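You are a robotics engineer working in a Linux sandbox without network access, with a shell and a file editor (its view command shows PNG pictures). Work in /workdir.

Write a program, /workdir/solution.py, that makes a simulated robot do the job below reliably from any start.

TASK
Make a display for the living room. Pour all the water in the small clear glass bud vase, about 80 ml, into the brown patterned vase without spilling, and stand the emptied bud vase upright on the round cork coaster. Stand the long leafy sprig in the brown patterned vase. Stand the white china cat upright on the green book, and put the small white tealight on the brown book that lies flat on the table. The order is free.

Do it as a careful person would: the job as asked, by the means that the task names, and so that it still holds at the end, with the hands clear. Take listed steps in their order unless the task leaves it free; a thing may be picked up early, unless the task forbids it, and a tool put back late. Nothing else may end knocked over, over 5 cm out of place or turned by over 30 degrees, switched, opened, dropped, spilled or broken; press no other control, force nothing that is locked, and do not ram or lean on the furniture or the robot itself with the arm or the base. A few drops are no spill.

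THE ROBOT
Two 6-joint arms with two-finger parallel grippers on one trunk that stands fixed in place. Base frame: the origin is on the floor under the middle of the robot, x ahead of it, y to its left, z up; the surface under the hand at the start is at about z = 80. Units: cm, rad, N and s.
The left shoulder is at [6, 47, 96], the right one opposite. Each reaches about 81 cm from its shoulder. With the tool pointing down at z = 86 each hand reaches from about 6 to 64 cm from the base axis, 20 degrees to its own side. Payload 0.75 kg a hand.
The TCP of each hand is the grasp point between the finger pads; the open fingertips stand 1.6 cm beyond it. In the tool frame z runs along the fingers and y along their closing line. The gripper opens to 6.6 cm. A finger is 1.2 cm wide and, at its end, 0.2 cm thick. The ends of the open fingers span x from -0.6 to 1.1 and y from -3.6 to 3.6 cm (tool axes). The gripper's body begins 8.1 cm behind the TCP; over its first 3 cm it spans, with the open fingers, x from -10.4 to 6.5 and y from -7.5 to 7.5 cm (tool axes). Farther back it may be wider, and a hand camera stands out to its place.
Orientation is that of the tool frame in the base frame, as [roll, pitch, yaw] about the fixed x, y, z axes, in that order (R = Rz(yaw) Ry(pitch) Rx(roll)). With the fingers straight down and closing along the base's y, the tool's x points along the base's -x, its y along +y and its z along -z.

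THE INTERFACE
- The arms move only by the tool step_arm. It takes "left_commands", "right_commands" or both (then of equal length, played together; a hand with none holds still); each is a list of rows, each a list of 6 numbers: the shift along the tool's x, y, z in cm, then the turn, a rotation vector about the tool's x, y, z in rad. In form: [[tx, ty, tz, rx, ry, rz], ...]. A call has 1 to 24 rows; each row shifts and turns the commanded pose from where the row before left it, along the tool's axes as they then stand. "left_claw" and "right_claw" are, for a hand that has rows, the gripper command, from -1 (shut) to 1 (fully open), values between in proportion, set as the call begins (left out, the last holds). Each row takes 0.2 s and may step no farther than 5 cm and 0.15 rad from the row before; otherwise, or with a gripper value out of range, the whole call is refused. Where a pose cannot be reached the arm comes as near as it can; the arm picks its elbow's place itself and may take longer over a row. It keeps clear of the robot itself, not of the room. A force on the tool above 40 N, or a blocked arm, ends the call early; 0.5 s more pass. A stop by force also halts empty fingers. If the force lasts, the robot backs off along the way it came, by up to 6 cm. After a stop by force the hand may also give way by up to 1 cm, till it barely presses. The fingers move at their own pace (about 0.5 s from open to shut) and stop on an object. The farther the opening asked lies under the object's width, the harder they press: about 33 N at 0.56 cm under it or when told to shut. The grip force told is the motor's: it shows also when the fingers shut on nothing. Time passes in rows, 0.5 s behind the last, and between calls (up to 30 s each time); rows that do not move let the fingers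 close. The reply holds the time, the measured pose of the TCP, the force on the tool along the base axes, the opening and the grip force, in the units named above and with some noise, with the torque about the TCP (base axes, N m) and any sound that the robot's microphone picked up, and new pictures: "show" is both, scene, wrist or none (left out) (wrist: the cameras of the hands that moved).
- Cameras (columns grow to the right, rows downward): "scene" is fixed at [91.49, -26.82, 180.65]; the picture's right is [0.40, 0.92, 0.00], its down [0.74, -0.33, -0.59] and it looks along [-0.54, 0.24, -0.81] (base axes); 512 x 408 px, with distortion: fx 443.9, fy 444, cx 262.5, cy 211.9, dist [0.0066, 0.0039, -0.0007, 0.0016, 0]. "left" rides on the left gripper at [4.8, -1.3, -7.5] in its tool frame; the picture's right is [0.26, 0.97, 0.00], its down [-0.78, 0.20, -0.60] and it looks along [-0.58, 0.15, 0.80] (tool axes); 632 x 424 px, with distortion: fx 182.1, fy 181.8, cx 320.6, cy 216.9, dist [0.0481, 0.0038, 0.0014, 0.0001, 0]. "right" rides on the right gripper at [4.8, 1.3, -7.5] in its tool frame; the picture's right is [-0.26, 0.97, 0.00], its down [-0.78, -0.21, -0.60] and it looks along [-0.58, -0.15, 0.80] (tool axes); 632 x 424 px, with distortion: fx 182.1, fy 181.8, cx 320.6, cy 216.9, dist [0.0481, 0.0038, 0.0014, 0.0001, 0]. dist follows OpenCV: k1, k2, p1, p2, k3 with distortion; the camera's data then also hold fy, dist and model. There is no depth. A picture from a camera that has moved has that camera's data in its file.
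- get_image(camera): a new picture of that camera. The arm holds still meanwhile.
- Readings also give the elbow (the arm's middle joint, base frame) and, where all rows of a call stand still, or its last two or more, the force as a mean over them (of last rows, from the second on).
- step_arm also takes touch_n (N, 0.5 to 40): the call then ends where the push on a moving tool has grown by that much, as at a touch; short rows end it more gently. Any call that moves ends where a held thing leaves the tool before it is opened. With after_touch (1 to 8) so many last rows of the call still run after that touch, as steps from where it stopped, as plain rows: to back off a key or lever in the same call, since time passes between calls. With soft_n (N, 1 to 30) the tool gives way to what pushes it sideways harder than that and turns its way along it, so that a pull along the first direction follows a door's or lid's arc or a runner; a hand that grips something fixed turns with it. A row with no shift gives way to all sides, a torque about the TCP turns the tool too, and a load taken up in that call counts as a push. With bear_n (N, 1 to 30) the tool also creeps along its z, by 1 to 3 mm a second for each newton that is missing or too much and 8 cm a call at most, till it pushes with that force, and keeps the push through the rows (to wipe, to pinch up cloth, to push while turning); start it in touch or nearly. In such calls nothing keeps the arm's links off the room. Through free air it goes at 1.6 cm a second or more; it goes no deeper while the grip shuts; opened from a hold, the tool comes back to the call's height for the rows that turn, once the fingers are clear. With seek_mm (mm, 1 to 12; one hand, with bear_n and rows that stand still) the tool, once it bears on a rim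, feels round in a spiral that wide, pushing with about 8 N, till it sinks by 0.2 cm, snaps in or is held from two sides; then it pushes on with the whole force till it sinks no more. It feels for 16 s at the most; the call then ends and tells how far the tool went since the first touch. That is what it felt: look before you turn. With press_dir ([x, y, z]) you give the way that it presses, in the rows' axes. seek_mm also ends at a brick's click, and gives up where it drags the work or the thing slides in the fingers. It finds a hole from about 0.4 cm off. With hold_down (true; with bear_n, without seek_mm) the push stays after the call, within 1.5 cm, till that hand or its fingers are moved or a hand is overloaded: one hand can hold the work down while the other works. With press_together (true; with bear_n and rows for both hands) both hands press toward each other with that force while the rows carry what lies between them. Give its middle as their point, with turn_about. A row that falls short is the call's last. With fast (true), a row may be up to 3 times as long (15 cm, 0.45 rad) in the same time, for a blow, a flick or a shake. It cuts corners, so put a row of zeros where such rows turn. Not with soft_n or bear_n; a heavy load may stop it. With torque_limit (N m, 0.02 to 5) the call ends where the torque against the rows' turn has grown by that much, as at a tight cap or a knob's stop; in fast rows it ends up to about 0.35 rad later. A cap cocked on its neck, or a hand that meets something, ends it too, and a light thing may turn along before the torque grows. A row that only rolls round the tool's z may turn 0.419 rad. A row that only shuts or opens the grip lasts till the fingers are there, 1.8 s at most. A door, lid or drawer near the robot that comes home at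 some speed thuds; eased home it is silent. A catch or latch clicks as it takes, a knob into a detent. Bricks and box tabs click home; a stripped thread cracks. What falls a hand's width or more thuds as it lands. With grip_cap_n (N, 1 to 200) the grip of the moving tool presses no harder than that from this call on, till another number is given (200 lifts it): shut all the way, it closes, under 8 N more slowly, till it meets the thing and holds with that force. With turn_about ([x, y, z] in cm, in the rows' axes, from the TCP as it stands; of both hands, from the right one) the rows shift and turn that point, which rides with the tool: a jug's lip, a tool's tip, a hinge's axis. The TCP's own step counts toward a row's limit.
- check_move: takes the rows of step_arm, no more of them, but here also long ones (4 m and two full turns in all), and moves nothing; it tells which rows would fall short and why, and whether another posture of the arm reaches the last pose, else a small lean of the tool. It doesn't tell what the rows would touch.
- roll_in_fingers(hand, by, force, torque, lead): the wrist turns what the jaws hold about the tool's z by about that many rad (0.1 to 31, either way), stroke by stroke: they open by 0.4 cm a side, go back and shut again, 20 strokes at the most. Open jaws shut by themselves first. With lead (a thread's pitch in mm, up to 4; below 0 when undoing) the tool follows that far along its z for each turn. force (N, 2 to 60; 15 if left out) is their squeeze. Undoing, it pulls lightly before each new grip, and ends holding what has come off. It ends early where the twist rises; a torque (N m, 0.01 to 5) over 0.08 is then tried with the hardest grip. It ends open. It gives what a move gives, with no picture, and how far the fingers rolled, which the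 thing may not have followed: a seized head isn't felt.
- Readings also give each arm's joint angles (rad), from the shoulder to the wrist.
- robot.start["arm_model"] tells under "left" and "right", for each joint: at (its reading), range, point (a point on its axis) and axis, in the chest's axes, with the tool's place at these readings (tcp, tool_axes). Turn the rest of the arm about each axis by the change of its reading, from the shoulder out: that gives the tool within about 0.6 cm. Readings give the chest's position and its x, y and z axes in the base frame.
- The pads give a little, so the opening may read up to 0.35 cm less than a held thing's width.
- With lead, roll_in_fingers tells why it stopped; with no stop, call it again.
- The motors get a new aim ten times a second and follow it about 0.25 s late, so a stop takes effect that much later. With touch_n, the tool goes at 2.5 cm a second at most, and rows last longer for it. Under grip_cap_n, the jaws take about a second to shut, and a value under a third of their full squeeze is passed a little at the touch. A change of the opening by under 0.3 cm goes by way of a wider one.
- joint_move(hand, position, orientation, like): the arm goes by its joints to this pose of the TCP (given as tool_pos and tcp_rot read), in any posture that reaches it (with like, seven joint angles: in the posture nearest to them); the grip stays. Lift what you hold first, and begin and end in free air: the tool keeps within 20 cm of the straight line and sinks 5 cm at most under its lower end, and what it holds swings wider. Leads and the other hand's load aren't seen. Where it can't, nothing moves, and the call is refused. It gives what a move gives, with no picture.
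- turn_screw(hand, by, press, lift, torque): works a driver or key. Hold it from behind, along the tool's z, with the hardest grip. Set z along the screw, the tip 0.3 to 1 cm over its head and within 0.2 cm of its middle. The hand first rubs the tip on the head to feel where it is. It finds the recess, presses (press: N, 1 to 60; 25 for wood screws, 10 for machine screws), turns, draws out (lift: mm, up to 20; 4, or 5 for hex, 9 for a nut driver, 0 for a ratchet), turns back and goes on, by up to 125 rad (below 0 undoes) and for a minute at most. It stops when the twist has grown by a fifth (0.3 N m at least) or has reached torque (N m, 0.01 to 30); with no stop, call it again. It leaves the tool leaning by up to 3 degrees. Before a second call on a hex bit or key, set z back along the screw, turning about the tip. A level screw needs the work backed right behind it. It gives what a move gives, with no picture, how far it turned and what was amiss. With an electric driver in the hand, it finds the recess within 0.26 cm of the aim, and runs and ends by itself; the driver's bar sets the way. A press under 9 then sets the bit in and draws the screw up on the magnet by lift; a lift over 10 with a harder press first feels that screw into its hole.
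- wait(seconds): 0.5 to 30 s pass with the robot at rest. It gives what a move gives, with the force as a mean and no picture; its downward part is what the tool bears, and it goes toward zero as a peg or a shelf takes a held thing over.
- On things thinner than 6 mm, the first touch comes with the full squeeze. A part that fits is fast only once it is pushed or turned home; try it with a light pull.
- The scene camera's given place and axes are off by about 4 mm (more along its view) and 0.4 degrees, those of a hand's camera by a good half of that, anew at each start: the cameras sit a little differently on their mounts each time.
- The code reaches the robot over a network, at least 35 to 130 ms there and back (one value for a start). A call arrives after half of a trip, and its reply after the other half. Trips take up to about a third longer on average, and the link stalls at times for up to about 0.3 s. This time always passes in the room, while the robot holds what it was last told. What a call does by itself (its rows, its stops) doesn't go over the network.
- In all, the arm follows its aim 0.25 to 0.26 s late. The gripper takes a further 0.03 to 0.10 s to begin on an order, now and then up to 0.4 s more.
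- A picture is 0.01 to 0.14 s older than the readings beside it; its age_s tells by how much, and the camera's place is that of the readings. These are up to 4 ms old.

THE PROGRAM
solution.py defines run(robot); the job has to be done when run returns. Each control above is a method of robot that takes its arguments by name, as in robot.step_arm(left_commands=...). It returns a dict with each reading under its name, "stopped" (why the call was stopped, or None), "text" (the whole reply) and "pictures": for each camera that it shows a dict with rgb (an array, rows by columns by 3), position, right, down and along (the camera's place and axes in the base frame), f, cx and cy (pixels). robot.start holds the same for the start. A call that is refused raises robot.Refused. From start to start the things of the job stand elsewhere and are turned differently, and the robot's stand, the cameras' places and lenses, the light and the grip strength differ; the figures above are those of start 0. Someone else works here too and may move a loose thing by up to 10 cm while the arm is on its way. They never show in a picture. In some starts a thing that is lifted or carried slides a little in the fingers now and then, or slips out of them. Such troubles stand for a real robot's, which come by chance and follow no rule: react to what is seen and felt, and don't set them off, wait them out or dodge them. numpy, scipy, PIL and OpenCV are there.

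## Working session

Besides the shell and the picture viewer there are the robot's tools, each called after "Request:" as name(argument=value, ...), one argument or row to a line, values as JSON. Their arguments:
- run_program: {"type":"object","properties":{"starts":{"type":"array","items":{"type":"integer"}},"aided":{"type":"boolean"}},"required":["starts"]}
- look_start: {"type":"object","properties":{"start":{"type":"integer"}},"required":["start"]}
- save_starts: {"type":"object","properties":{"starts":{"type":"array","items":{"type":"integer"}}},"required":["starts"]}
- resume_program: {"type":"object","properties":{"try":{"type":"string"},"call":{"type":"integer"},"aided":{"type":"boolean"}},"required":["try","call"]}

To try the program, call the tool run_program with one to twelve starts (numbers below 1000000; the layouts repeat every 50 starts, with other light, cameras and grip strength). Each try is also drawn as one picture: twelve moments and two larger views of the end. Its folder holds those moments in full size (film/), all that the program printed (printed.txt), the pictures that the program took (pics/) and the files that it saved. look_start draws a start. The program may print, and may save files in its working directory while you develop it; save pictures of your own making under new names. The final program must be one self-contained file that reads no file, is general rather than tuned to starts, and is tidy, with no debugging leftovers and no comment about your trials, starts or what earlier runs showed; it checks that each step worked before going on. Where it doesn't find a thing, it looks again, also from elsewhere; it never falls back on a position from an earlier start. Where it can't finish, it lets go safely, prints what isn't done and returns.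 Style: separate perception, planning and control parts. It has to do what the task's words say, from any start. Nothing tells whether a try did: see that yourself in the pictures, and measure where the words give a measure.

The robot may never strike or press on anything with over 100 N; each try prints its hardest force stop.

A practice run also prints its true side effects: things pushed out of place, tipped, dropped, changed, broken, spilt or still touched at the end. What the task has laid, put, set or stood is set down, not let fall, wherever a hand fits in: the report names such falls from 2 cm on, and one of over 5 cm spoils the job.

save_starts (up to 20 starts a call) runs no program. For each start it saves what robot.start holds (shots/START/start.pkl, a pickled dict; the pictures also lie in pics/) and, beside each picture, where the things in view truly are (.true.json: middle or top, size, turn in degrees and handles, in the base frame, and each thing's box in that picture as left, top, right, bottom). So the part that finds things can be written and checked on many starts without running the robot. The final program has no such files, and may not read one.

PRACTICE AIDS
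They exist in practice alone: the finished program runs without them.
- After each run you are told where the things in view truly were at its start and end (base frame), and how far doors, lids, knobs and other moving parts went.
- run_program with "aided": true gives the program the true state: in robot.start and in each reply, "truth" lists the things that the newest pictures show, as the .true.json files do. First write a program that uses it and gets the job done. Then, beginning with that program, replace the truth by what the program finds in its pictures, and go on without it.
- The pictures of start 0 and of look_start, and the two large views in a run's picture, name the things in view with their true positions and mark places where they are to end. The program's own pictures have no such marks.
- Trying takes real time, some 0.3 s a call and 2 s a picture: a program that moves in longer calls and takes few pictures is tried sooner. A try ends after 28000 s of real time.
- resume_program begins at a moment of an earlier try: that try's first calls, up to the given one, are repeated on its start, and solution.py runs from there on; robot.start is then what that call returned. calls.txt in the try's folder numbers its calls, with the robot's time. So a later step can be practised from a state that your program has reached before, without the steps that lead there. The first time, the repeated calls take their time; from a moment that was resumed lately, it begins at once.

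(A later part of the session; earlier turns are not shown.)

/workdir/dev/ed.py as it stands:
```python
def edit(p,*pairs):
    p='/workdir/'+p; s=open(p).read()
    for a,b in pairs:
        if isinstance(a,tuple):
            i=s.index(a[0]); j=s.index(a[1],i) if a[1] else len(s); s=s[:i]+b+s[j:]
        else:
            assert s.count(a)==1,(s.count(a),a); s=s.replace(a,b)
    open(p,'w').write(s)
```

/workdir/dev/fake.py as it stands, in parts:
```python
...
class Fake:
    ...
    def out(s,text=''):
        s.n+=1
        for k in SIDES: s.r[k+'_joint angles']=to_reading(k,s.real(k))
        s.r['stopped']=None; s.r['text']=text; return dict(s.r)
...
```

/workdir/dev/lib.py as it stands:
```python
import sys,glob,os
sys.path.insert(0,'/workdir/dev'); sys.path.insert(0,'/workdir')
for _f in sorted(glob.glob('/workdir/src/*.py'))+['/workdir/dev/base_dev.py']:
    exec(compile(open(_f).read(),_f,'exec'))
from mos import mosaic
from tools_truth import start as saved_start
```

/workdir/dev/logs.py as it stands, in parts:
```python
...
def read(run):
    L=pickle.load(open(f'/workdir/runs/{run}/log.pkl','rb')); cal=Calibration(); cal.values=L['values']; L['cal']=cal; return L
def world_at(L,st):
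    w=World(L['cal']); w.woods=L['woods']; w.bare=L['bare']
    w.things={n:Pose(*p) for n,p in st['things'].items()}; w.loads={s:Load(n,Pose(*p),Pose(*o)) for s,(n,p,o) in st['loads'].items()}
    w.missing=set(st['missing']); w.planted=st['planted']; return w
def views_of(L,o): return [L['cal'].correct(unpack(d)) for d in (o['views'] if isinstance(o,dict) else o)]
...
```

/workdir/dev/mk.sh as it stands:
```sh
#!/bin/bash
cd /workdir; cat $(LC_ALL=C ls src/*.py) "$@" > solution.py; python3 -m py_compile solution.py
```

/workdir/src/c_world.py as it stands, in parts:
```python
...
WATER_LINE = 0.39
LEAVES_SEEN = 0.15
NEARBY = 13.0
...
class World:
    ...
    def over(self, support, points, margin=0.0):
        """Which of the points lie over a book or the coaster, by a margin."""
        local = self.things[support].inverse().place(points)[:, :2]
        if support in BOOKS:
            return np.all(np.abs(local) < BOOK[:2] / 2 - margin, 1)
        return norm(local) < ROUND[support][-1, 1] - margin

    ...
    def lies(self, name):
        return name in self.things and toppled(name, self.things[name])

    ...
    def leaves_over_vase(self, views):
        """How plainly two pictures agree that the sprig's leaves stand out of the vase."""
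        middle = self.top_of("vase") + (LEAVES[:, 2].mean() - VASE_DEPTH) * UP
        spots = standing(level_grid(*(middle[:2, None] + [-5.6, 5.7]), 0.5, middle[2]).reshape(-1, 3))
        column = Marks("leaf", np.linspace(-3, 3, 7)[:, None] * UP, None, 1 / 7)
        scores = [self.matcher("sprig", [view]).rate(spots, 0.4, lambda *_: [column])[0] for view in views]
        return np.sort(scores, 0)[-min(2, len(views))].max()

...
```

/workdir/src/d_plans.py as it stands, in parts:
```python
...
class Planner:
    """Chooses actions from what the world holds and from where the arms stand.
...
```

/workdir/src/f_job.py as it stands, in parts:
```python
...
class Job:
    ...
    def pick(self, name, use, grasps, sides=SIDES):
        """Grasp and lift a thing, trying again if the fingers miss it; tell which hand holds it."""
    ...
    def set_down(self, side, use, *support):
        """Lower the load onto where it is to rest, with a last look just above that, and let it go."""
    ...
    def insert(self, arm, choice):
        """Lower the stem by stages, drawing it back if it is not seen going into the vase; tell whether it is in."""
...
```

```bash
cd /workdir; cat src/f_job.py
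```

```text
# =====================================================================================
# Control: the job
# =====================================================================================

# Poses of the right hand, mirrored for the left: x, distance from the middle, z, pitch, roll and yaw.
PARK = (22, 36, 120, 55, 0, 10)
SURVEY = [(50, 19, 108, 85, -100, 30), (26, 44, 114, 30, -110, 60), (25, 38, 107, 55, -20, -10),
          (48, 48, 112, 40, 120, 60), (32, 0, 118, 30, 140, 60), (43, -4, 109, 25, 120, 40),
          (29, 12, 112, 20, 140, -60), (27, -1, 113, 45, 30, -70)]
SECOND_SURVEY = [(44, 30, 110, 75, 90, 20), (36, 12, 112, 60, -60, 0), (30, 24, 110, 40, 0, 30), (42, 5, 114, 55, 70, 10)]
CAMERAS = ("scene",) + SIDES
TRIES = 4
SEARCHES = 2


class Job:
    """Carries out the steps of the display, checking each and trying again where one fails."""

    def __init__(self, robot):
        self.rig = Rig(robot)
        self.arms = self.rig.arms
        self.world = World(self.rig.calibration)
        self.planner = Planner(self.arms, self.world)
        self.poured = False
        self.searches = dict.fromkeys(FOUND, SEARCHES)

    # ---- moving and looking ----

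    def go(self, side, goal):
        """Move through free air to some joint angles."""
        arm, load = self.arms[side], self.world.loads.get(side)
        if travel(arm.chain, arm.joints, goal) < 0.8 and load is None:
            return
        path = self.planner.transit(side, goal)
        if path is None:
            raise Trouble(f"there is no clear way for the {side} arm")
        arm.follow(path, 22 if load is None else 10)
        self.check_grip(side)

    def check_grip(self, side):
        load = self.world.loads.get(side)
        if load is not None and not self.holds(side, load.name):
            raise Trouble(f"the {load.name} has slipped out of the fingers")

    def holds(self, side, name):
        low, high = HANDLING[name].widths
        return low < self.arms[side].opening < high

    def park(self, sides=SIDES):
        """Draw the empty ones of these hands back."""
        for side in sides:
            if side not in self.world.loads:
                self.open_hand(side, FULL_OPENING)
                self.go(side, self.planner.posture(side, *PARK))

    def open_hand(self, side, opening):
        if abs(self.arms[side].opening - opening) > 0.3:
            self.arms[side].grip(opening)

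    def watch(self, side, target, distance=38.0, pitch=0.8, yaw=0.0):
        """Aim an empty hand's camera at a target; tell whether that could be done."""
        plan = None if side in self.world.loads else self.planner.viewpoint(side, target, distance, pitch, yaw)
        if plan is None or self.planner.transit(side, plan.start) is None:
            return False
        self.go(side, plan.start)
        return True

    def make_room(self, side, make_plan):
        """A plan that an arm has a clear way to, with the other hand drawn back if that takes it; else None."""
        for crowded in (False, True):
            if crowded:
                self.park([OTHER[side]])
            plan = make_plan()
            if plan is not None and self.planner.transit(plan.side, plan.start) is not None:
                return plan
        return None

    def look(self):
        return [self.rig.look(camera) for camera in CAMERAS]

    def observe(self, *focus):
        """Take new pictures; tell by how far any thing is off from where it was believed to be."""
        shift = self.world.observe(self.look(), focus)
        return np.inf if self.world.missing.intersection(focus) else shift

    def survey(self):
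        """Photograph the table from many sides, calibrate arms and cameras on that, and find the things."""
        self.park()
        views = self.look()
        for poses in (SURVEY, SECOND_SURVEY):
            for side in SIDES:
                for pose in poses:
                    try:
                        self.go(side, self.planner.posture(side, *pose))
                    except Interrupted:
                        continue
                    views.append(self.rig.look(side))
                self.park()
            if self.rig.calibration.fit(views):
                self.world.learn(views)
                return
        raise Trouble("the pictures of the table do not agree with each other")

    def find(self, name):
        """Make sure that a resting thing's place is known, looking from more and more places if it is missing."""
        world = self.world
        if name not in world.missing or world.holder(name):
            return
        targets = [(np.array([45.0, y, TABLE]), np.inf) for y in (0.0, -25.0, 25.0)]
        if name in world.things:
            if world.search(name, self.look(), NEARBY):
                return
            targets.insert(0, (world.things[name].place(surface(name)).mean(0), 1.5 * NEARBY))
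        for side in SIDES:
            if side not in world.loads:
                self.back_off(side)
        views = []
        for target, reach in targets if self.searches[name] else []:
            for side in SIDES:
                for yaw in (-0.5, 0.5):
                    if self.watch(side, target, 30.0, 1.0, yaw):
                        views.append(self.rig.look(side))
                self.park()
            if world.search(name, views + self.look(), reach):
                return
        self.searches[name] = max(0, self.searches[name] - 1)
        raise Trouble(f"the {name} is nowhere to be seen")

    def back_off(self, side):
        """Take a low hand straight back and up, as far as it has room."""
        arm = self.arms[side]
        if arm.pose.position[2] > TABLE + 25:
            return
        space = self.planner.space(side, arm.opening, self.world.loads.get(side), ("table",))
        goals = [arm.pose.backed(back).shifted(up * UP) for back, up in ((5, 7), (0, 7), (6, 2), (3, 3), (0, 3))]
        paths = [tool_line(arm.chain, arm.joints, goal) for goal in goals]
        paths = [path for path in paths if path is not None]
        if paths:
            arm.follow(max(paths, key=lambda path: np.minimum(space.clearance(path[2::3]), 1.5).mean()), 8)

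    # ---- picking up and setting down ----

    def take(self, name, use):
        """Get a thing into a hand that can `use` it, with the other hand's help if need be; tell which hand."""
        if self.world.holder(name):
            return self.world.holder(name)
        for _ in range(4):
            self.find(name)
            if self.planner.grasp(name, use, GRASPS[name]) is not None:
                return self.pick(name, use, GRASPS[name])
            if name != "sprig":
                self.set_down(self.pick(name, Planner.to_middle, GRASPS[name]), Planner.to_middle)
            elif self.planner.grasp(name, Planner.offer, stem_end_grasps) is not None:
                return self.hand_over(self.pick(name, Planner.offer, stem_end_grasps), use)
            else:
                self.rake()
            self.park()
        raise Trouble(f"the {name} could not be brought within reach")

    def hand_over(self, helper, use):
        """Pass the sprig, held at its end, to the other hand; tell which that is."""
        self.park()
        self.line_up(helper, Planner.offer, ["sprig"], np.inf)
        return self.pick("sprig", use, offered_stem_grasps, [OTHER[helper]])

    def rake(self):
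        """Draw the stem of a sprig that lies too far out nearer, with the tips of the shut fingers."""
        arm = self.choose_arm("sprig", Planner.raking, rake_poses)
        grasp = self.approach(arm, "sprig", Planner.raking, rake_poses, 0.0)
        tool = self.tool_for(grasp).shifted(-0.5 * UP)
        arm.slide(tool.shifted(2.0 * UP), 4)
        arm.slide(tool, 3)
        arm.slide(raked(arm.chain, self.world.things["sprig"], tool), 4)
        arm.slide(lifted("sprig", self.world.things["sprig"], arm.pose))
        self.observe("sprig")

    def choose_arm(self, name, use, grasps, sides=SIDES):
        """The arm that has the best grasp on a thing; the other one is set to watch it."""
        plan = self.planner.grasp(name, use, grasps, sides)
        if plan is None:
            raise Trouble(f"no grasp on the {name} is within reach")
        self.watch(OTHER[plan.side], self.tool_for(plan.choice).position)
        return self.arms[plan.side]

    def tool_for(self, grasp):
        return self.world.pose_of(grasp.name, self.rig.joints) * grasp.pose.inverse()

    def approach(self, arm, name, use, grasps, opening):
        """Bring a hand to where a grasp starts, following the thing if it moves meanwhile; give that grasp."""
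        for _ in range(5):
            self.find(name)
            plan = self.make_room(arm.side, lambda: self.planner.grasp(name, use, grasps, [arm.side]))
            if plan is None:
                raise Trouble(f"no grasp on the {name} is within reach")
            self.open_hand(arm.side, opening)
            self.go(arm.side, plan.start)
            if self.observe(name) <= 1.2:
                return plan.choice
        raise Trouble(f"the pictures of the {name} do not settle")

    def pick(self, name, use, grasps, sides=SIDES):
        """Grasp and lift a thing, trying again if the fingers miss it; tell which hand holds it."""
        arm, offered = self.choose_arm(name, use, grasps, sides), self.world.holder(name) is not None
        opening = HANDLING[name].opening + 2.0 * offered
        for misses in range(3):
            grasp = self.approach(arm, name, use, grasps, opening)
            if self.reach_for(arm, grasp, 0.4 * (1 + misses) if name == "sprig" and not offered else 0.0):
                self.lift(arm, grasp)
                return arm.side
            self.open_hand(arm.side, opening)
            arm.slide(withdrawn(name, arm.pose, HANDLING[name].standoff))
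            self.observe(name)
        raise Trouble(f"the {name} could not be grasped")

    def reach_for(self, arm, grasp, press):
        """Put the fingers round a thing and, if it is still there, shut them; tell whether they hold it."""
        arm.slide(withdrawn(grasp.name, self.tool_for(grasp), 1.3))
        arm.settle()
        if self.observe(grasp.name) > 1.0:
            return False
        arm.slide(self.tool_for(grasp).shifted(-press * UP), 3)
        arm.grip(0, rows=6)
        return self.holds(arm.side, grasp.name)

    def lift(self, arm, load):
        """Take a grasped thing off what it rests on, or out of the other hand."""
        world, name = self.world, load.name
        helper = world.holder(name)
        pose = arm.pose.inverse() * world.pose_of(name, self.rig.joints)
        centred = replace(pose, position=pose.position + (load.pose.position - pose.position) * [0, 1, 0])
        origin = world.things.pop(name) if helper is None else world.loads[helper].origin
        world.loads[arm.side] = Load(name, load.pose if name == "sprig" else centred, origin)
        arm.payload = HANDLING[name].mass
        if helper is None:
            arm.slide(lifted(name, origin, arm.pose), 4)
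        else:
            self.let_go(helper)
            self.park()
        self.check_grip(arm.side)
        if toppled(name, origin):
            self.observe(name)

    def line_up(self, side, use, focus, tolerance):
        """Carry the load to where its `use` starts, again and again until new pictures show no change."""
        load = self.world.loads[side]
        for count in range(6):
            for name in focus:
                self.find(name)
            plan = self.make_room(side, lambda: use(self.planner, side, load, bend_of(self.arms[side].joints)))
            if plan is None:
                raise Trouble(f"the {side} hand cannot go on with the {load.name} as it holds it")
            self.go(side, plan.start)
            if self.observe(*focus) <= tolerance:
                return plan
            if load.name in self.world.missing:
                foot = self.world.pose_of(load.name, self.rig.joints).position
                self.watch(OTHER[side], foot + 2 * UP, 28.0, 0.55, 0.5 * (-1)**count)
        raise Trouble(f"the pictures of the {' and the '.join(focus)} do not settle")

    def set_down(self, side, use, *support):
        """Lower the load onto where it is to rest, with a last look just above that, and let it go."""
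        arm, load = self.arms[side], self.world.loads[side]
        for _ in range(2):
            rest = self.line_up(side, use, [load.name, *support], 1.5).choice
            arm.slide((rest * load.pose.inverse()).shifted(0.8 * UP), 4)
            arm.settle()
            if self.observe(load.name, *support) < 1.2:
                break
        arm.slide((rest * load.pose.inverse()).shifted(-0.3 * UP), 2)
        self.check_grip(side)
        self.world.things[load.name] = rest
        self.let_go(side)
        self.observe(load.name)

    def let_go(self, side):
        """Open the fingers gently and draw them away."""
        arm, name = self.arms[side], self.world.loads.pop(side).name
        arm.payload = 0.0
        arm.grip(arm.opening + 0.6)
        arm.grip(max(HANDLING[name].opening, 3.0))
        for distance in (9.0 if name == "sprig" else 7.0, 6.0):
            path = tool_line(arm.chain, arm.wanted, withdrawn(name, arm.pose, distance).shifted(0.5 * UP))
            if path is not None:
                arm.follow(path, 6)
                return
        self.back_off(side)

    # ---- the steps ----

    def move(self, name):
        """Put a thing on the book or coaster where it belongs, unless it is found there."""
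        self.find(GOALS[name])
        self.find(name)
        if not self.world.at_goal(name):
            self.set_down(self.take(name, Planner.to_goal), Planner.to_goal, GOALS[name])

    def stand_up(self, name):
        """Find a thing and, if it has fallen over, stand it on its foot again."""
        self.find(name)
        if self.world.lies(name):
            self.set_down(self.pick(name, Planner.upright, GRASPS[name]), Planner.upright)
            self.park()
        if self.world.lies(name) or name in self.world.missing:
            raise Trouble(f"the {name} does not stand")

    def empty_bud_vase(self):
        if not self.poured:
            self.pour()
        self.move("bud vase")

    def pour(self):
        """Empty the bud vase into the vase; it stays in the hand."""
        self.stand_up("vase")
        self.stand_up("bud vase")
        side, focus = self.take("bud vase", Planner.pour_and_place), ("bud vase", "vase")
        arm, drained = self.arms[side], 0
        for _ in range(4):
            self.watch(OTHER[side], self.world.top_of("vase"), 35.0, 0.55)
            drained += self.tip(arm, self.line_up(side, Planner.pour, focus, 1.0).choice)
            views = self.look()
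            self.world.observe(views, focus)
            self.poured = drained > (self.world.water_line(views) > WATER_LINE)
            if self.poured:
                return
        raise Trouble("the bud vase could not be lined up with the vase")

    def tip(self, arm, choice):
        """Tip the bud vase short of spilling, correct the aim, pour and right it; tell whether it was poured."""
        def joints():
            return self.planner.pour_joints(arm.side, self.world.loads[arm.side], bend_of(arm.joints), choice)[0]

        path = joints()
        if path is None:
            return False
        aiming, brink = np.searchsorted(POUR_TILTS, np.radians([61, 73]))
        try:
            arm.follow(path[:aiming + 1], 10)
            for _ in range(3):
                arm.settle()
                shift, corrected = self.observe("bud vase", "vase"), joints()
                if shift > 3.0 or corrected is None:
                    return False
                path = corrected
                if shift < 0.8:
                    break
                arm.follow(path[aiming - 1:aiming + 1], 4)
            arm.follow(path[aiming:brink + 1], 4)
            arm.settle()
            arm.follow(path[brink:], 2.5)
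            self.rig.call("wait", seconds=5)
            self.check_grip(arm.side)
            return True
        finally:
            arm.retrace(path, 8)

    def plant(self):
        """Stand the sprig in the vase."""
        self.stand_up("vase")
        side = self.take("sprig", Planner.insertion)
        for yaw in (0.0, -0.5, 0.5):
            self.watch(OTHER[side], self.world.top_of("vase") + 3 * UP, 35.0, 0.55, yaw)
            if self.insert(self.arms[side], self.line_up(side, Planner.insertion, ("sprig", "vase"), 0.7).choice):
                self.world.planted = True
                self.let_go(side)
                return
        raise Trouble("the sprig's stem does not go into the vase")

    def insert(self, arm, choice):
        """Lower the stem by stages, drawing it back if it is not seen going into the vase; tell whether it is in."""
        tools = insert_path(self.world.top_of("vase"), self.world.loads[arm.side].pose, *choice)
        path = tool_path(arm.chain, tools, bend_of(arm.joints))
        if path is None:
            return False
        above, entered, deep = (int(share * len(path)) for share in (0.12, 0.34, 0.62))
        arm.follow(path[:above + 1], 4)
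        arm.settle()
        for stage, tolerance in ((path[above:entered + 1], 1.8), (path[entered:deep + 1], 3.0)):
            arm.follow(stage, 4)
            if self.observe("sprig") > tolerance or not self.world.stem_in_vase(self.rig.joints):
                arm.retrace(path, 5)
                return False
        arm.follow(path[deep:], 5)
        self.check_grip(arm.side)
        return True

    def sprig_stands(self):
        """Look at the room above the vase from three sides; tell whether the leaves are there."""
        views = [self.rig.look(side) for side in SIDES if self.watch(side, self.world.top_of("vase") + 8 * UP, 38.0, 0.55)]
        self.park()
        return self.world.leaves_over_vase(views + [self.rig.look("scene")]) > LEAVES_SEEN

    # ---- the whole ----

    def review(self):
        """With the hands drawn back, check every thing and look for those that are not where they should be."""
        world = self.world
        self.park()
        self.observe()
        if world.planted and self.sprig_stands():
            world.things.pop("sprig", None)
            world.missing.discard("sprig")
        elif world.planted:
            world.missing.add("sprig")
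            world.planted = not self.attempt(self.find, "sprig")
        for name in FOUND:
            if name in world.things and not (name == "sprig" and world.planted):
                self.attempt(self.find, name)

    def recover(self):
        """After a trouble: put back what is still held, draw the hands away and find what was lost."""
        world = self.world
        for side, load in list(world.loads.items()):
            if self.holds(side, load.name):
                self.back_off(side)
                self.set_down(side, Planner.to_origin)
            else:
                world.drop(side, self.rig.joints)
                self.arms[side].payload = 0.0
                self.open_hand(side, HANDLING[load.name].opening)
        for side in SIDES:
            self.back_off(side)
        self.review()

    def attempt(self, action, *arguments):
        """Run an action; tell whether it came through without trouble."""
        try:
            action(*arguments)
            return True
        except Trouble as trouble:
            print(f"Trouble: {trouble}.")
            return False

    def undone(self):
        """The steps that are not done, by their description."""
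        world = self.world
        steps = {"stand the cat on the green book": (world.at_goal("cat"), self.move, "cat"),
                 "put the tealight on the brown book": (world.at_goal("tealight"), self.move, "tealight"),
                 "empty the bud vase into the vase and stand it on the coaster":
                     (self.poured and world.at_goal("bud vase"), self.empty_bud_vase),
                 "stand the sprig in the vase": (world.planted, self.plant)}
        return {text: step for text, (done, *step) in steps.items() if not done}

    def work(self):
        """Take the first step that is not done, till all are done and reviewed or have used up their tries."""
        tries, reviewed = dict.fromkeys(self.undone(), TRIES), True
        while True:
            text = next((text for text in self.undone() if tries[text]), None)
            if text is None and reviewed:
                return
            if text is None:
                step, reviewed = [self.review], True
            else:
                step, reviewed = self.undone()[text], False
                tries[text] -= 1
            if not (self.attempt(*step) and self.attempt(self.park)):
                any(self.attempt(self.recover) for _ in range(3))

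    def finish(self):
        """Leave with empty hands: whatever is still held is lowered onto the table first."""
        for side, load in list(self.world.loads.items()):
            arm = self.arms[side]
            lowest = (arm.pose * load.pose).place(surface(load.name))[:, 2].min()
            self.attempt(arm.slide, arm.pose.shifted((TABLE - lowest) * UP), 3)
            self.attempt(self.let_go, side)
        self.attempt(self.park)


def run(robot):
    job = Job(robot)
    if job.attempt(job.survey) or job.attempt(job.survey):
        job.attempt(job.work)
    job.finish()
    for text in job.undone():
        print(f"Not done: {text}.")
    for name in job.world.missing:
        print(f"Not seen at the end: the {name}.")
```

```bash
cd /workdir; cat dev/harness.py; cat dev/fake.py; cat dev/logs.py; cat dev/tr.py; cat dev/cl.py
```

```text
# ---------------- development harness ----------------
import pickle, time, copy, traceback
np.set_printoptions(precision=2, suppress=True, linewidth=200)
cv2.setNumThreads(1)
LOG = dict(calls=[], obs=[], survey=[], trace=[])
NOW = dict(truth={}, n=0, t=0.0)
def say(*a):
    LOG['trace'].append(f"[{NOW['n']} {NOW['t']:.0f}s] " + ' '.join(str(x) for x in a))
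def pack(v):
    d = dict(v.__dict__); d['horizon'] = d['free'] = d['pyramids'] = None; return d
def state(w):
    return dict(things={n: tuple(p) for n, p in w.things.items()}, loads={s: (l.name, tuple(l.pose), tuple(l.origin)) for s, l in w.loads.items()},
                missing=set(w.missing), planted=w.planted)
def wrap(cls, name, before=None, after=None):
    inner = getattr(cls, name)
    def outer(self, *a, **k):
        token = before(self, *a, **k) if before else None
        result = inner(self, *a, **k)
        if after: after(self, token, result, *a, **k)
        return result
    setattr(cls, name, outer)
def _called(self, token, reply, name, **k):
    NOW['n'] += 1; NOW['t'] = reply.get('t', NOW['t'])
    for t in reply.get('truth', []) or []:
        n = t['name']
        if n == 'book': n = 'green book' if t['centre'][1] > 0 else 'brown book'
        NOW['truth'][n] = dict(t, call=NOW['n'])
    LOG['calls'].append((name, k, {a: b for a, b in reply.items() if a not in ('pictures',)}, {s: (a.wanted, a.aim) for s, a in self.arms.items()}))
    if NOW['n'] > 520: raise RuntimeError('too many calls')
    if reply.get('stopped'): say('STOPPED', reply['stopped'])
    if 'heard' in reply.get('text', ''): say('HEARD', reply['text'][reply['text'].index('heard'):][:80].replace('\n', ' '))
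    if 'out of reach' in reply.get('text', ''): say('OUT OF REACH')
wrap(Rig, 'call', after=_called)
SC = []
wrap(Matcher, 'resting', after=lambda s, t, r, pose, pull=0.0: pull and SC.append(f'{s.name[:5]} {r.score:.2f}/{r.shown:.1f}/{apart(s.name, pose, r.pose):.1f}'))
wrap(Matcher, 'held', after=lambda s, t, r, pose, tool, widest: SC.append(f'HELD {s.name[:5]} {r.score:.2f}/{r.shown:.1f}/{apart(s.name, pose, r.pose):.1f} d={(pose.inverse() * r.pose).position} r={np.degrees(to_rotvec((pose.inverse() * r.pose).axes))}'))
wrap(Matcher, 'search', after=lambda s, t, r, *a, **k: SC.append(f'SEARCH {s.name[:7]} {r.score:.2f}/{r.shown:.1f} at {r.pose.position}'))
def _obs_after(self, token, result, views, focus):
    LOG['obs'].append(dict(n=NOW['n'], views=[pack(v) for v in views], before=token, after=state(self), focus=focus, truth=copy.deepcopy(NOW['truth']), shift=result))
    say(f'obs#{len(LOG["obs"]) - 1}', focus, f'shift {result:.2f} missing {self.missing or ""}\n      ', ' | '.join(SC)); SC.clear()
wrap(World, 'observe', before=lambda s, *a: state(s), after=_obs_after)
def _search_after(self, token, result, name, views, reach=np.inf):
    if reach is not np.inf or LOG['survey']:
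        LOG['obs'].append(dict(n=NOW['n'], views=[pack(v) for v in views], before=token, after=state(self), focus=('search', name), truth=copy.deepcopy(NOW['truth']), shift=reach))
    say('search', name, result, ' | '.join(SC)); SC.clear()
wrap(World, 'search', before=lambda s, *a, **k: state(s), after=_search_after)
def _learn_after(self, token, result, views):
    LOG.update(survey=[pack(v) for v in views], woods=self.woods, values=self.calibration.values, bare=self.bare, truth0=copy.deepcopy(NOW['truth']), state0=state(self))
wrap(World, 'learn', after=_learn_after)
wrap(Calibration, 'fit', after=lambda s, t, r, v: say('calibration', r, np.degrees(s.values[6:12]), np.degrees(s.values[23:29])))
wrap(World, 'water_line', after=lambda s, t, r, v: say(f'water line {r:.2f}'))
def _leaves(s, t, r, views):
    LOG['obs'].append(dict(n=NOW['n'], views=[pack(v) for v in views], before=state(s), after=state(s), focus=('leaves',), truth=copy.deepcopy(NOW['truth']), shift=r))
    say(f'leaves {r:.2f}')
wrap(World, 'leaves_over_vase', after=_leaves)
def _show(a):
    return [getattr(x, '__name__', getattr(x, 'side', x)) if not isinstance(x, (Load, np.ndarray)) else '.' for x in a]
for _name in ('survey', 'take', 'pick', 'rake', 'lift', 'line_up', 'set_down', 'let_go', 'move', 'pour', 'tip', 'plant', 'insert', 'recover', 'finish', 'review'):
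    wrap(Job, _name, before=(lambda n: lambda s, *a, **k: say('>>', n, *_show(a)))(_name))
wrap(Job, 'watch', after=lambda s, t, r, side, *a, **k: r or say('no watch', side))
wrap(Job, 'reach_for', after=lambda s, t, r, arm, load, press: say('reach_for', r, 'opening', arm.opening, 'q', arm.joints))
_attempt = Job.attempt
def attempt(self, action, *arguments):
    def traced(*a):
        try: action(*a)
        except Trouble as e:
            say('TROUBLE', e, '@', ' < '.join(f.name for f in traceback.extract_tb(e.__traceback__)[::-1] if f.name not in ('outer', 'traced'))); raise
    return _attempt(self, traced, *arguments)
Job.attempt = attempt
_run = run
def run(robot):
    for t in robot.start.get('truth', []) or []:
        NOW['truth'][t['name'] if t['name'] != 'book' else 'green book' if t['centre'][1] > 0 else 'brown book'] = dict(t, call=0)
    try:
        _run(robot)
    except Exception:
        say('CRASH', traceback.format_exc()); print(traceback.format_exc()[-600:])
    say('cpu', round(time.process_time()))
    pickle.dump(LOG, open('log.pkl', 'wb')); open('trace.txt', 'w').write('\n'.join(LOG['trace']) + '\n')
wrap(World, 'stem_in_vase', after=lambda s, t, r, joints: say('stem in vase', r, s.pose_of('sprig', joints).inverse().place(s.top_of('vase'))[0]))
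wrap(Matcher, 'search_fallen', after=lambda s, t, r, *a, **k: SC.append(f'FALLEN {s.name[:7]} {r.score:.2f}/{r.shown:.1f} at {r.pose.position} axis {r.pose.axes[:, 2]}'))
# kinematic stand-in for the robot with mocked perception, to catch programming errors before a try
from lib import *
import lib, json, os, traceback
def free_inverse(ch,p,A,near):
    g=lib.__dict__; lo,hi,sw=g['JOINT_LOW'],g['JOINT_HIGH'],g['STRAIGHT_WRIST']
    g['JOINT_LOW'],g['JOINT_HIGH'],g['STRAIGHT_WRIST']=lo-0.11,hi+0.11,0
    qs=[ch.inverse(p,A,b) for b in (1.,-1.)]
    g['JOINT_LOW'],g['JOINT_HIGH'],g['STRAIGHT_WRIST']=lo,hi,sw
    return min(qs,key=lambda q:np.nan_to_num(np.abs(q-near).sum(),nan=np.inf))
WIDTH={'cat':3.85,'tealight':3.65,'bud vase':1.6,'sprig':0.44}
class Fake:
    class Refused(Exception): pass
    def __init__(s,i,seed=None):
        s.start=saved_start(i); s.r=dict(s.start); s.q={k:from_reading(k,s.r[k+'_joint angles']) for k in SIDES}
        s.q={k:q-Arm(None,k).lag(q)[0] for k,q in s.q.items()}
        s.n=s.p=0; s.W=saved_world(i); s.held={}; s.low=(9,''); s.rng=np.random.default_rng(seed); s.move=None if seed is None else s.rng.choice(list(HANDLING)+['vase','coaster'])
        s.notes=[]; s.act={}
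    def real(s,k):
        a=Arm(None,k); a.payload=HANDLING[s.held[k][0]].mass if k in s.held else 0
        sag,fr=a.lag(s.q[k]); s.act[k]=np.clip(s.act.get(k,s.q[k]+sag),s.q[k]+sag-fr,s.q[k]+sag+fr); return s.act[k]
    def tool(s,k): return Pose(*NOMINAL[k].forward(s.real(k)))
    def out(s,text=''):
        s.n+=1
        for k in SIDES: s.r[k+'_joint angles']=to_reading(k,s.real(k))
        s.r['stopped']=None; s.r['text']=text; return dict(s.r)
    def joint_move(s,hand,position,orientation,like): s.q[hand]=from_reading(hand,like); return s.out()
    def wait(s,seconds): s.r['t']+=seconds; return s.out()
    def get_image(s,camera): s.p+=1; return {'pictures':s.start['pictures']}
    def disturb(s,side):
        if s.move is None or any(n==s.move for n,_ in s.held.values()): return
        p=s.W[s.move]; mid=p.place(surface(s.move)).mean(0)
        if norm(s.tool(side).position-mid)<(22 if s.move=='vase' else 14):
            for _ in range(50):
                new=p.shifted(s.rng.uniform(5,10)*heading(np.array(s.rng.uniform(0,6.3)))); pts=new.place(surface(s.move))
                if pts[:,0].min()>27 and all(obstacle(n,o).distance(pts).min()>2 for n,o in s.W.items() if n!=s.move):
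                    s.W[s.move]=new; s.notes.append(f'moved {s.move} {(new.position-p.position)[:2]}'); break
            s.move=None
    def step_arm(s,**k):
        for side in SIDES:
            if side+'_claw' in k:
                o=3.3*(k[side+'_claw']+1); t=s.tool(side)
                if side in s.held and o>WIDTH[s.held[side][0]]+0.2: s.held.pop(side)
                if o<0.1:
                    for n,w in WIDTH.items():
                        pts=s.W[n].place(np.linspace(0,{'sprig':19,'bud vase':12,'cat':9,'tealight':1}[n],40)[:,None]*UP)
                        if norm(pts-t.place([0.37,0,0.8])).min()<1.5: o=w; s.held[side]=(n,t.inverse()*s.W[n])
                s.r[side+'_opening']=o
            for row in k.get(side+'_commands',[]):
                assert norm(np.array(row[:3]))<=5 and norm(np.array(row[3:]))<=0.15
                p,A=NOMINAL[side].forward(s.q[side]); q=free_inverse(NOMINAL[side],p+A@row[:3],A@from_rotvec(row[3:]),s.q[side])
                if not np.isfinite(q).all(): s.notes.append(f'!!! unreachable row {s.q[side]}'); return s.out('out of reach')
                if np.abs(q-s.q[side]).max()>0.5: s.notes.append(f'!!! jump {s.q[side]} {q}')
                s.q[side]=q; s.r['t']+=0.2; s.real(side)
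                if side in s.held: s.W[s.held[side][0]]=s.tool(side)*s.held[side][1]
                for n,o in s.W.items():
                    if all(n!=h for h,_ in s.held.values()):
                        c=Space(NOMINAL[side],{n:obstacle(n,o)},6,(),(n,)).clearance(s.real(side))[0]
                        s.low=min(s.low,(round(float(c),2),n))
            if side+'_commands' in k: s.disturb(side)
        s.r['t']+=0.6
        return s.out()
def mock(f):
    Calibration.fit=lambda s,v:True
    Rig.look=lambda s,c:(setattr(f,'p',f.p+1),type('V',(),dict(joints=s.joints,source=c)))[1]
    def learn(s,views):
        s.things=dict(f.W); s.missing=set(); g=level_grid((32,66),(-40,20),2.0,TABLE).reshape(-1,3)
        s.bare=g[np.min([obstacle(n,p).distance(g+0.3*UP) for n,p in f.W.items()],0)>4]
    def search(s,name,views,reach=np.inf): s.things[name]=f.W[name]; s.missing.discard(name); return True
    def follow(s,name,views,measure):
        p=f.W[name]
        if name!='sprig': p=standing(at_height(p.position,s.things[name].position[2]),bearing(p.axes[:,0]))
        s.things[name]=p
    def follow_load(s,side,views): s.loads[side].pose=s.tool(side,views[-1].joints).inverse()*f.W[s.loads[side].name]
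    World.learn,World.search,World.follow,World.follow_load=learn,search,follow,follow_load
    World.water_line=lambda s,v:0.0; World.leaves_over_vase=lambda s,v:1.0
PICK=Job.pick
if __name__=='__main__':
    for a in sys.argv[1:]:
        i,_,seed=a.partition(':'); f=Fake(int(i),int(seed) if seed else None); mock(f); t=time.process_time()
        picks=[]; Job.pick=lambda s,n,u,*a_: (lambda r:(picks.append(n[0]+r[0].upper()+('*' if u.__name__ in ('offer','to_middle') else '')),r)[1])(PICK(s,n,u,*a_))
        try: run(f)
        except Exception: traceback.print_exc()
        W=f.W; off=[round(float(norm((W[a_].position-W[b].position)[:2])),1) for a_,b in list(GOALS.items())+[('sprig','vase')]]
        print(a,'calls',f.n,'pics',f.p,'t',round(f.r['t']),'cpu',round(time.process_time()-t),'low',f.low,'off',off,*picks,f.notes[:4],flush=True)
from lib import *
import copy
def read(run):
    L=pickle.load(open(f'/workdir/runs/{run}/log.pkl','rb')); cal=Calibration(); cal.values=L['values']; L['cal']=cal; return L
def world_at(L,st):
    w=World(L['cal']); w.woods=L['woods']; w.bare=L['bare']
    w.things={n:Pose(*p) for n,p in st['things'].items()}; w.loads={s:Load(n,Pose(*p),Pose(*o)) for s,(n,p,o) in st['loads'].items()}
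    w.missing=set(st['missing']); w.planted=st['planted']; return w
def views_of(L,o): return [L['cal'].correct(unpack(d)) for d in (o['views'] if isinstance(o,dict) else o)]
def gamma(im,g=0.75): return (255*(im/255.)**g).astype(np.uint8)
def draw(w,v,names=None,scale=1):
    im=cv2.resize(gamma(v.rgb),None,fx=scale,fy=scale,interpolation=cv2.INTER_CUBIC)
    for n in names or list(w.things)+[l.name for l in w.loads.values()]:
        p=w.pose_of(n,v.joints); eyes=p.inverse().place(v.position)
        for m in outline(n,eyes,0.1):
            if m.tangents is None: continue
            pts=p.place(m.points[0] if m.points.ndim==3 else m.points)
            for u in v.project(pts):
                if np.abs(u).max()<2000: cv2.circle(im,tuple(np.rint((u+0.5)*scale-0.5).astype(int).tolist()),0 if scale<2 else 1,(255,0,255),-1)
    return im
def job_at(L,k,when='after'):
    o=L['obs'][k]; start={}
    for c in L['calls'][:o['n']]: start.update(c[2])
    job=Job(type('R',(),dict(start=start,Refused=Exception))); job.rig.calibration=L['cal']; job.world=world_at(L,o[when]); job.planner=Planner(job.arms,job.world); return job
if __name__=='__main__':
    L=read(sys.argv[1]); ims=[]
    srcs=sys.argv[3].split(',') if len(sys.argv)>3 else CAMERAS
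    for k in sys.argv[2].split(','):
        o=L['obs'][int(k)]; w=world_at(L,o['after'])
        for v in views_of(L,o):
            if v.source in srcs:
                im=draw(w,v,[] if len(sys.argv)>5 else None) if len(sys.argv)<=5 else gamma(v.rgb); cv2.putText(im,f'{k} {v.source} {o["focus"]}',(5,18),0,0.5,(255,255,0),1); ims.append(im[...,::-1])
    mosaic(ims,'/workdir/view/a.png',int(sys.argv[4]) if len(sys.argv)>4 else 3)
import sys,re
# compact trace: only focus things and oddities
def compact(run,lo=0,hi=10**6):
    lines=open(f'/workdir/runs/{run}/trace.txt').read().split('\n'); out=[]; i=0
    while i<len(lines):
        l=lines[i]; i+=1; m=re.match(r'\[(\d+) ',l)
        if not m: out.append(l[:200]) if l.strip() else None; continue
        n=int(m.group(1))
        if ' obs#' in l:
            det=lines[i].strip().split(' | '); i+=1; foc=[f[:5] for f in re.findall(r"'([a-z ]+)'",l)]
            keep=[d for d in det if d.startswith('HELD') or d.replace('SEARCH ','')[:5].split(' ')[0] in [f.split(' ')[0] for f in foc]]
            l=re.sub(r"[()']| missing $",'',l)+' :: '+' | '.join(re.sub(r' +',' ',k) for k in keep)
        if any(k in l for k in ('>> take','>> line_up','>> let_go','>> lift','>> set_down','>> survey')) or (' search ' in l and n<60): continue
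        if lo<=n<=hi: out.append(re.sub(r'\(the readings.*one|; the commanded pose is now the measured one|np.float64|np.int64','',l)[:230])
    return out
if __name__=='__main__':
    print('\n'.join(compact(sys.argv[1],*map(int,sys.argv[2:]))))
# calls listing
from logs import *
L=read(sys.argv[1]); C=L['calls']
for i in range(int(sys.argv[2])-1,int(sys.argv[3])):
    name,k,r,wa=C[i]
    if name=='get_image': continue
    side=k.get('hand') or next((s for s in SIDES if s+'_commands' in k),'right')
    q=from_reading(side,r[side+'_joint angles']); t=Pose(*L['cal'].chains[side].forward(q))
    print(i+1,name[:5],side[0],'rows',len(k.get(side+'_commands',[])),'claw',k.get(side+'_claw'),'t',r['t'],'p',t.position,'q',q,'open',r[side+'_opening'],'F',r[side+'_contact_force'],'Fo',r[OTHER[side]+'_contact_force'],(r['stopped'] or '')[:60], 'HEARD' if 'heard' in r['text'] else '', r['text'][r['text'].index('out of reach')-150:][:330] if 'out of reach' in r['text'] else '')
```

```bash
cd /workdir; ls runs | tail -40; grep -h -i -E "leaves|stem in vase" runs/017_*/trace.txt | head -80
```

```text
012_start7
013_start16
013_start17
013_start19
013_start2
013_start20
013_start23
013_start34
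013_start36
013_start5
013_start6
014_start1
014_start5
014_start8
015_start1
015_start11
015_start12
015_start14
015_start15
015_start18
015_start21
015_start4
015_start55
015_start8
015_start86
015_start9
016_start55
017_start22
017_start25
017_start26
017_start27
017_start29
017_start30
017_start31
017_start33
017_start35
017_start37
017_start55
017_start66
018_start55
[206 371s] stem in vase True [ 0.22 -0.93  3.34]
[210 374s] stem in vase True [ 0.3  -0.93  9.05]
[228 405s] leaves 0.27
[196 365s] stem in vase True [-0.01 -0.42  2.9 ]
[200 368s] stem in vase True [-0.25 -0.84  8.66]
[218 398s] leaves 0.31
[199 370s] stem in vase True [ 0.26 -0.65  2.79]
[203 373s] stem in vase True [ 0.34 -0.95  8.82]
[220 398s] leaves 0.32
[203 367s] stem in vase True [-0.2   0.13  3.3 ]
[207 370s] stem in vase True [-0.17  0.06  8.82]
[224 397s] leaves 0.33
[200 368s] stem in vase True [ 0.07 -0.07  2.7 ]
[204 371s] stem in vase True [ 0.12 -0.04  8.62]
[221 399s] leaves 0.35
[206 402s] stem in vase True [0.1  0.07 3.14]
[210 406s] stem in vase True [0.06 0.03 9.02]
[228 438s] leaves 0.75
[210 414s] stem in vase True [-0.14  0.17  2.87]
[214 418s] stem in vase True [-0.23  0.1   8.9 ]
[232 449s] leaves 0.72
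[217 384s] stem in vase True [ 0.08 -0.54  3.45]
[221 387s] stem in vase True [ 0.48 -1.01  8.94]
[239 416s] leaves 0.40
[328 584s] stem in vase True [ 0.01 -0.39  3.16]
[332 588s] stem in vase True [-0.09 -0.87  8.79]
[350 620s] leaves 0.29
[210 392s] stem in vase True [ 0.09 -0.95  2.85]
[214 396s] stem in vase True [ 0.2  -0.66  8.34]
[232 427s] leaves 0.40
[205 371s] stem in vase True [ 0.52 -0.3   2.49]
[209 374s] stem in vase True [ 0.58 -0.8   8.28]
[226 401s] leaves 0.30
```

```bash
cd /workdir/dev; export OMP_NUM_THREADS=1 OPENBLAS_NUM_THREADS=1; cat > l3.py <<'EOF'
from logs import *
for run in sys.argv[1:]:
    L=read(run); out=[]
    for k,o in enumerate(L['obs']):
        if o['focus'] in (('bud vase','vase'),('leaves',)) or o['focus']==():
            w=world_at(L,o['after'])
            if 'vase' not in w.things: continue
            out.append(f"{o['focus'][0][:3] if o['focus'] else '-'}{'P' if w.planted else ''}:{w.leaves_over_vase(views_of(L,o)):.2f}")
    print(run,*out,flush=True)
EOF
python3 l3.py 017_start22 017_start25 017_start26 017_start27 017_start29 017_start30 017_start31 017_start33 017_start37 017_start66 & (python3 fake.py 0 3:1 5 2>&1 | tail -20); wait
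```

```text
017_start22 bud:0.09 bud:0.08 bud:0.07 -P:0.33 leaP:0.27
017_start25 bud:0.06 bud:0.06 bud:0.07 -P:0.27 leaP:0.31
017_start26 bud:0.05 bud:0.05 bud:0.05 -P:0.32 leaP:0.32
017_start27 bud:0.02 bud:0.06 bud:0.02 -P:0.19 leaP:0.33
017_start29 bud:0.03 bud:0.05 bud:0.03 -P:0.35 leaP:0.35
017_start30 bud:0.02 bud:0.02 bud:0.01 -P:0.35 leaP:0.75
017_start31 bud:0.04 bud:0.11 bud:0.03 -P:0.08 leaP:0.72
017_start33 bud:0.13 bud:0.14 bud:0.13 -P:0.40 leaP:0.40
017_start37 bud:0.02 bud:0.04 bud:0.02 -P:0.40 leaP:0.40
017_start66 bud:0.06 bud:0.06 bud:0.06 -P:0.30 leaP:0.30
0 calls 120 pics 97 t 339 cpu 11 low (1.13, 'sprig') off [0.0, 0.0, 0.0, 0.1] cL tR bR sR []
Trouble: no grasp on the sprig is within reach.
Trouble: the sprig could not be brought within reach.
Trouble: the sprig could not be brought within reach.
Trouble: the sprig could not be brought within reach.
Not done: stand the sprig in the vase.
3:1 calls 220 pics 163 t 649 cpu 21 low (1.9, 'vase') off [0.0, 0.0, 0.0, 25.1] cL tR bR ['moved sprig [6.   7.69]']
Trouble: the sprig could not be brought within reach.
Trouble: the sprig could not be brought within reach.
Trouble: the sprig could not be brought within reach.
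Trouble: the sprig could not be brought within reach.
Not done: stand the sprig in the vase.
5 calls 250 pics 184 t 749 cpu 23 low (1.9, 'vase') off [0.0, 0.0, 0.0, 22.6] cL tR bR []
```

```bash
cd /workdir; cat > /tmp/e.py <<'EOF'
import sys; sys.path.insert(0,'/workdir/dev')
from ed import edit
edit('src/c_world.py',("LEAVES_SEEN = 0.15","LEAVES_SEEN = 0.18"))
edit('src/f_job.py',
("        self.poured = False\n","        self.poured = self.spilt = False\n"),
("""        if self.world.lies(name):
            self.set_down(self.pick(name, Planner.upright""","""        if self.world.lies(name):
            self.spilt |= name == ("vase" if self.poured else "bud vase")
            self.set_down(self.pick(name, Planner.upright"""),
("""    for name in job.world.missing:
""","""    if job.spilt:
        print("Not done: pour without spilling; the vase that held the water fell over.")
    for name in job.world.missing:
"""))
EOF
python3 /tmp/e.py; dev/mk.sh dev/harness.py; python3 dev/tr.py 017_start35 55 110 | cut -c1-220; python3 dev/tr.py 017_start55 70 110 | cut -c1-220
```

```text
[59 169s] obs#0 cat, shift 0.12 :: cat 0.48/1.7/0.1
[64 172s] obs#1 cat, shift 0.06 :: cat 0.44/1.6/0.1
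[66 176s] reach_for True opening 3.85 q [-0.8   0.58  1.3   0.    1.28 -2.6 ]
[68 181s] STOPPED stopped in row 13 (left hand): the held thing left the tool
[68 181s] TROUBLE the left arm was stopped: stopped in row 13 (left hand): the held thing left the tool @ send < follow < go < line_up < set_down < move
[68 181s] >> recover
[71 186s] >> review
[77 194s] obs#2  shift 0.00 missing {cat} :: cat 0.08/1.2/0.4 | SEARCH cat 0.20/1.3 at [36.27 19.06 80. ]
[80 194s] search cat False SEARCH cat 0.20/1.3 at [36.22 19.06 80.  ]
[93 214s] search cat False SEARCH cat 0.17/3.7 at [34.27 18.32 80.  ]
[106 235s] search cat False SEARCH cat 0.17/4.2 at [33.7  17.97 80.  ]
[71 182s] obs#2 cat, green book shift 0.30 :: HELD cat 0.46/1.3/0.3 d=[-0.22 0.14 0.14] r=[0.01 0.65 0. ] | green 0.56/1.1/0.1
[75 185s] obs#3 cat, green book shift 0.11 :: HELD cat 0.46/1.3/0.1 d=[ 0.09 -0.05 -0.01] r=[-0.06 -0.9 -0. ] | green 0.56/1.0/0.1
[82 193s] obs#4 cat, shift 0.18 :: cat 0.46/1.7/0.2
[84 198s] >> move tealight
[84 198s] >> pick tealight to_goal tealight_grasps
[91 210s] obs#5 tealight, shift 2.58 missing {vase} :: vase 0.02/1.5/0.3 | SEARCH vase 0.10/1.0 at [55.1 0.81 80. ] | teali 0.62/1.4/0.0
[94 210s] obs#6 tealight, shift 0.04 missing {vase} :: vase 0.01/1.5/0.1 | SEARCH vase 0.10/1.6 at [39.57 0.99 80. ] | teali 0.62/1.4/0.0
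[100 215s] obs#7 tealight, shift 0.06 missing {vase} :: vase 0.02/1.5/0.1 | SEARCH vase 0.11/1.6 at [39.69 1.03 80. ] | teali 0.54/0.9/0.1 | SEARCH tealigh 0.54/0.9 at [38.89 -5.95 80. ]
[102 220s] reach_for True opening 3.64 q [ 0.93  0.6   1.55 -0.12  0.78 -2.65]
[108 230s] obs#8 tealight, brown book shift 0.19 missing {vase} :: HELD teali 0.70/0.7/0.2 d=[ 0.03 0.16 -0.05] r=[-0.57 0.36 -0. ] | vase 0.01/1.5/0.3 | SEARCH vase 0.08/1.0 at [55.07 0.9 80. ] | brown 0.38/1.0/0.2 | SE
```

Request:
run_program(
  starts=[35,55],
  aided=true,
)

```text
start 35: the program ran to its end; ended at 453 s after 263 calls; force stops 0; side effects: none; picture: runs/019_start35/film.png
truly, at the start (base frame, cm): bud vase middle [47.6, -13.9, 87.5], turned -163.0 degrees; brown patterned vase middle [45.2, -0.8, 89.5], turned 178.0 degrees; coaster middle [34.2, -14.5, 80.3], turned 102.0 degrees; bay sprig middle [60.1, -6.0, 80.5], turned 0.0 degrees; white china cat middle [40.6, 11.5, 85.1], turned -72.0 degrees; book middle [33.5, 30.2, 81.2], turned -180.0 degrees; tealight middle [29.0, 9.2, 80.8], turned 96.0 degrees; book middle [33.5, -41.8, 81.2], turned -180.0 degrees
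truly, at the end (base frame, cm): bud vase middle [34.6, -14.5, 88.1], turned -153.0 degrees; brown patterned vase middle [50.3, -0.6, 89.5], turned 180.0 degrees; coaster middle [34.2, -14.5, 80.3], turned 102.0 degrees; bay sprig middle [49.2, -2.3, 98.5], turned 128.0 degrees; white china cat middle [33.5, 30.1, 87.5], turned 170.0 degrees; book middle [33.5, 30.2, 81.2], turned -179.0 degrees; tealight middle [33.6, -41.9, 83.2], turned 66.0 degrees; book middle [33.5, -41.8, 81.2], turned -180.0 degrees
truly, parts that move: water mister trigger turns from 0 (shut) to 20 (open) degrees: -0 at the start, -0 to -0 on the way, -0 at the end; third table drawer slides from 0 (shut) to 340 (open) mm: 0 at the start, 0 to 0 on the way, 0 at the end; radio tuning knob turns from 0 (shut) to 270 (open) degrees: 0 at the start, 0 to 0 on the way, 0 at the end; radio volume knob turns from 0 (shut) to 270 (open) degrees: 0 at the start, 0 to 0 on the way, 0 at the end; second table drawer slides from 0 (shut) to 340 (open) mm: 0 at the start, 0 to 0 on the way, 0 at the end; right table drawer slides from 0 (shut) to 340 (open) mm: 0 at the start, 0 to 0 on the way, 0 at the end
Trouble: the right arm was stopped: stopped in row 10 (right hand): the held thing left the tool; the commanded pose is now the measured one.

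start 55: the program ran to its end; ended at 446 s after 248 calls; force stops 0; side effects: none; picture: runs/019_start55/film.png
truly, at the start (base frame, cm): bud vase middle [55.4, -23.1, 87.5], turned 35.0 degrees; brown patterned vase middle [49.2, -4.1, 89.5], turned 57.0 degrees; coaster middle [39.4, -23.0, 80.3], turned 167.0 degrees; bay sprig middle [65.1, -6.0, 80.5], turned 0.0 degrees; white china cat middle [36.2, 9.0, 85.1], turned 29.0 degrees; book middle [38.5, 30.3, 81.2], turned -180.0 degrees; tealight middle [38.2, -5.9, 80.8], turned 43.0 degrees; book middle [38.5, -41.7, 81.2], turned -180.0 degrees
truly, at the end (base frame, cm): bud vase middle [39.4, -23.2, 88.1], turned 44.0 degrees; brown patterned vase middle [49.2, -4.1, 89.5], turned 58.0 degrees; coaster middle [39.4, -23.0, 80.3], turned 167.0 degrees; bay sprig middle [49.3, -5.8, 98.2], turned 120.0 degrees; white china cat middle [38.6, 30.3, 87.5], turned -30.0 degrees; book middle [38.5, 30.2, 81.2], turned -180.0 degrees; tealight middle [38.9, -41.9, 83.2], turned -157.0 degrees; book middle [38.6, -42.0, 81.2], turned 180.0 degrees
truly, parts that move: water mister trigger turns from 0 (shut) to 20 (open) degrees: -0 at the start, -0 to -0 on the way, -0 at the end; third table drawer slides from 0 (shut) to 340 (open) mm: 0 at the start, 0 to 0 on the way, 0 at the end; radio tuning knob turns from 0 (shut) to 270 (open) degrees: 0 at the start, 0 to 0 on the way, 0 at the end; radio volume knob turns from 0 (shut) to 270 (open) degrees: 0 at the start, 0 to 0 on the way, 0 at the end; second table drawer slides from 0 (shut) to 340 (open) mm: 0 at the start, 0 to 0 on the way, 0 at the end
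```

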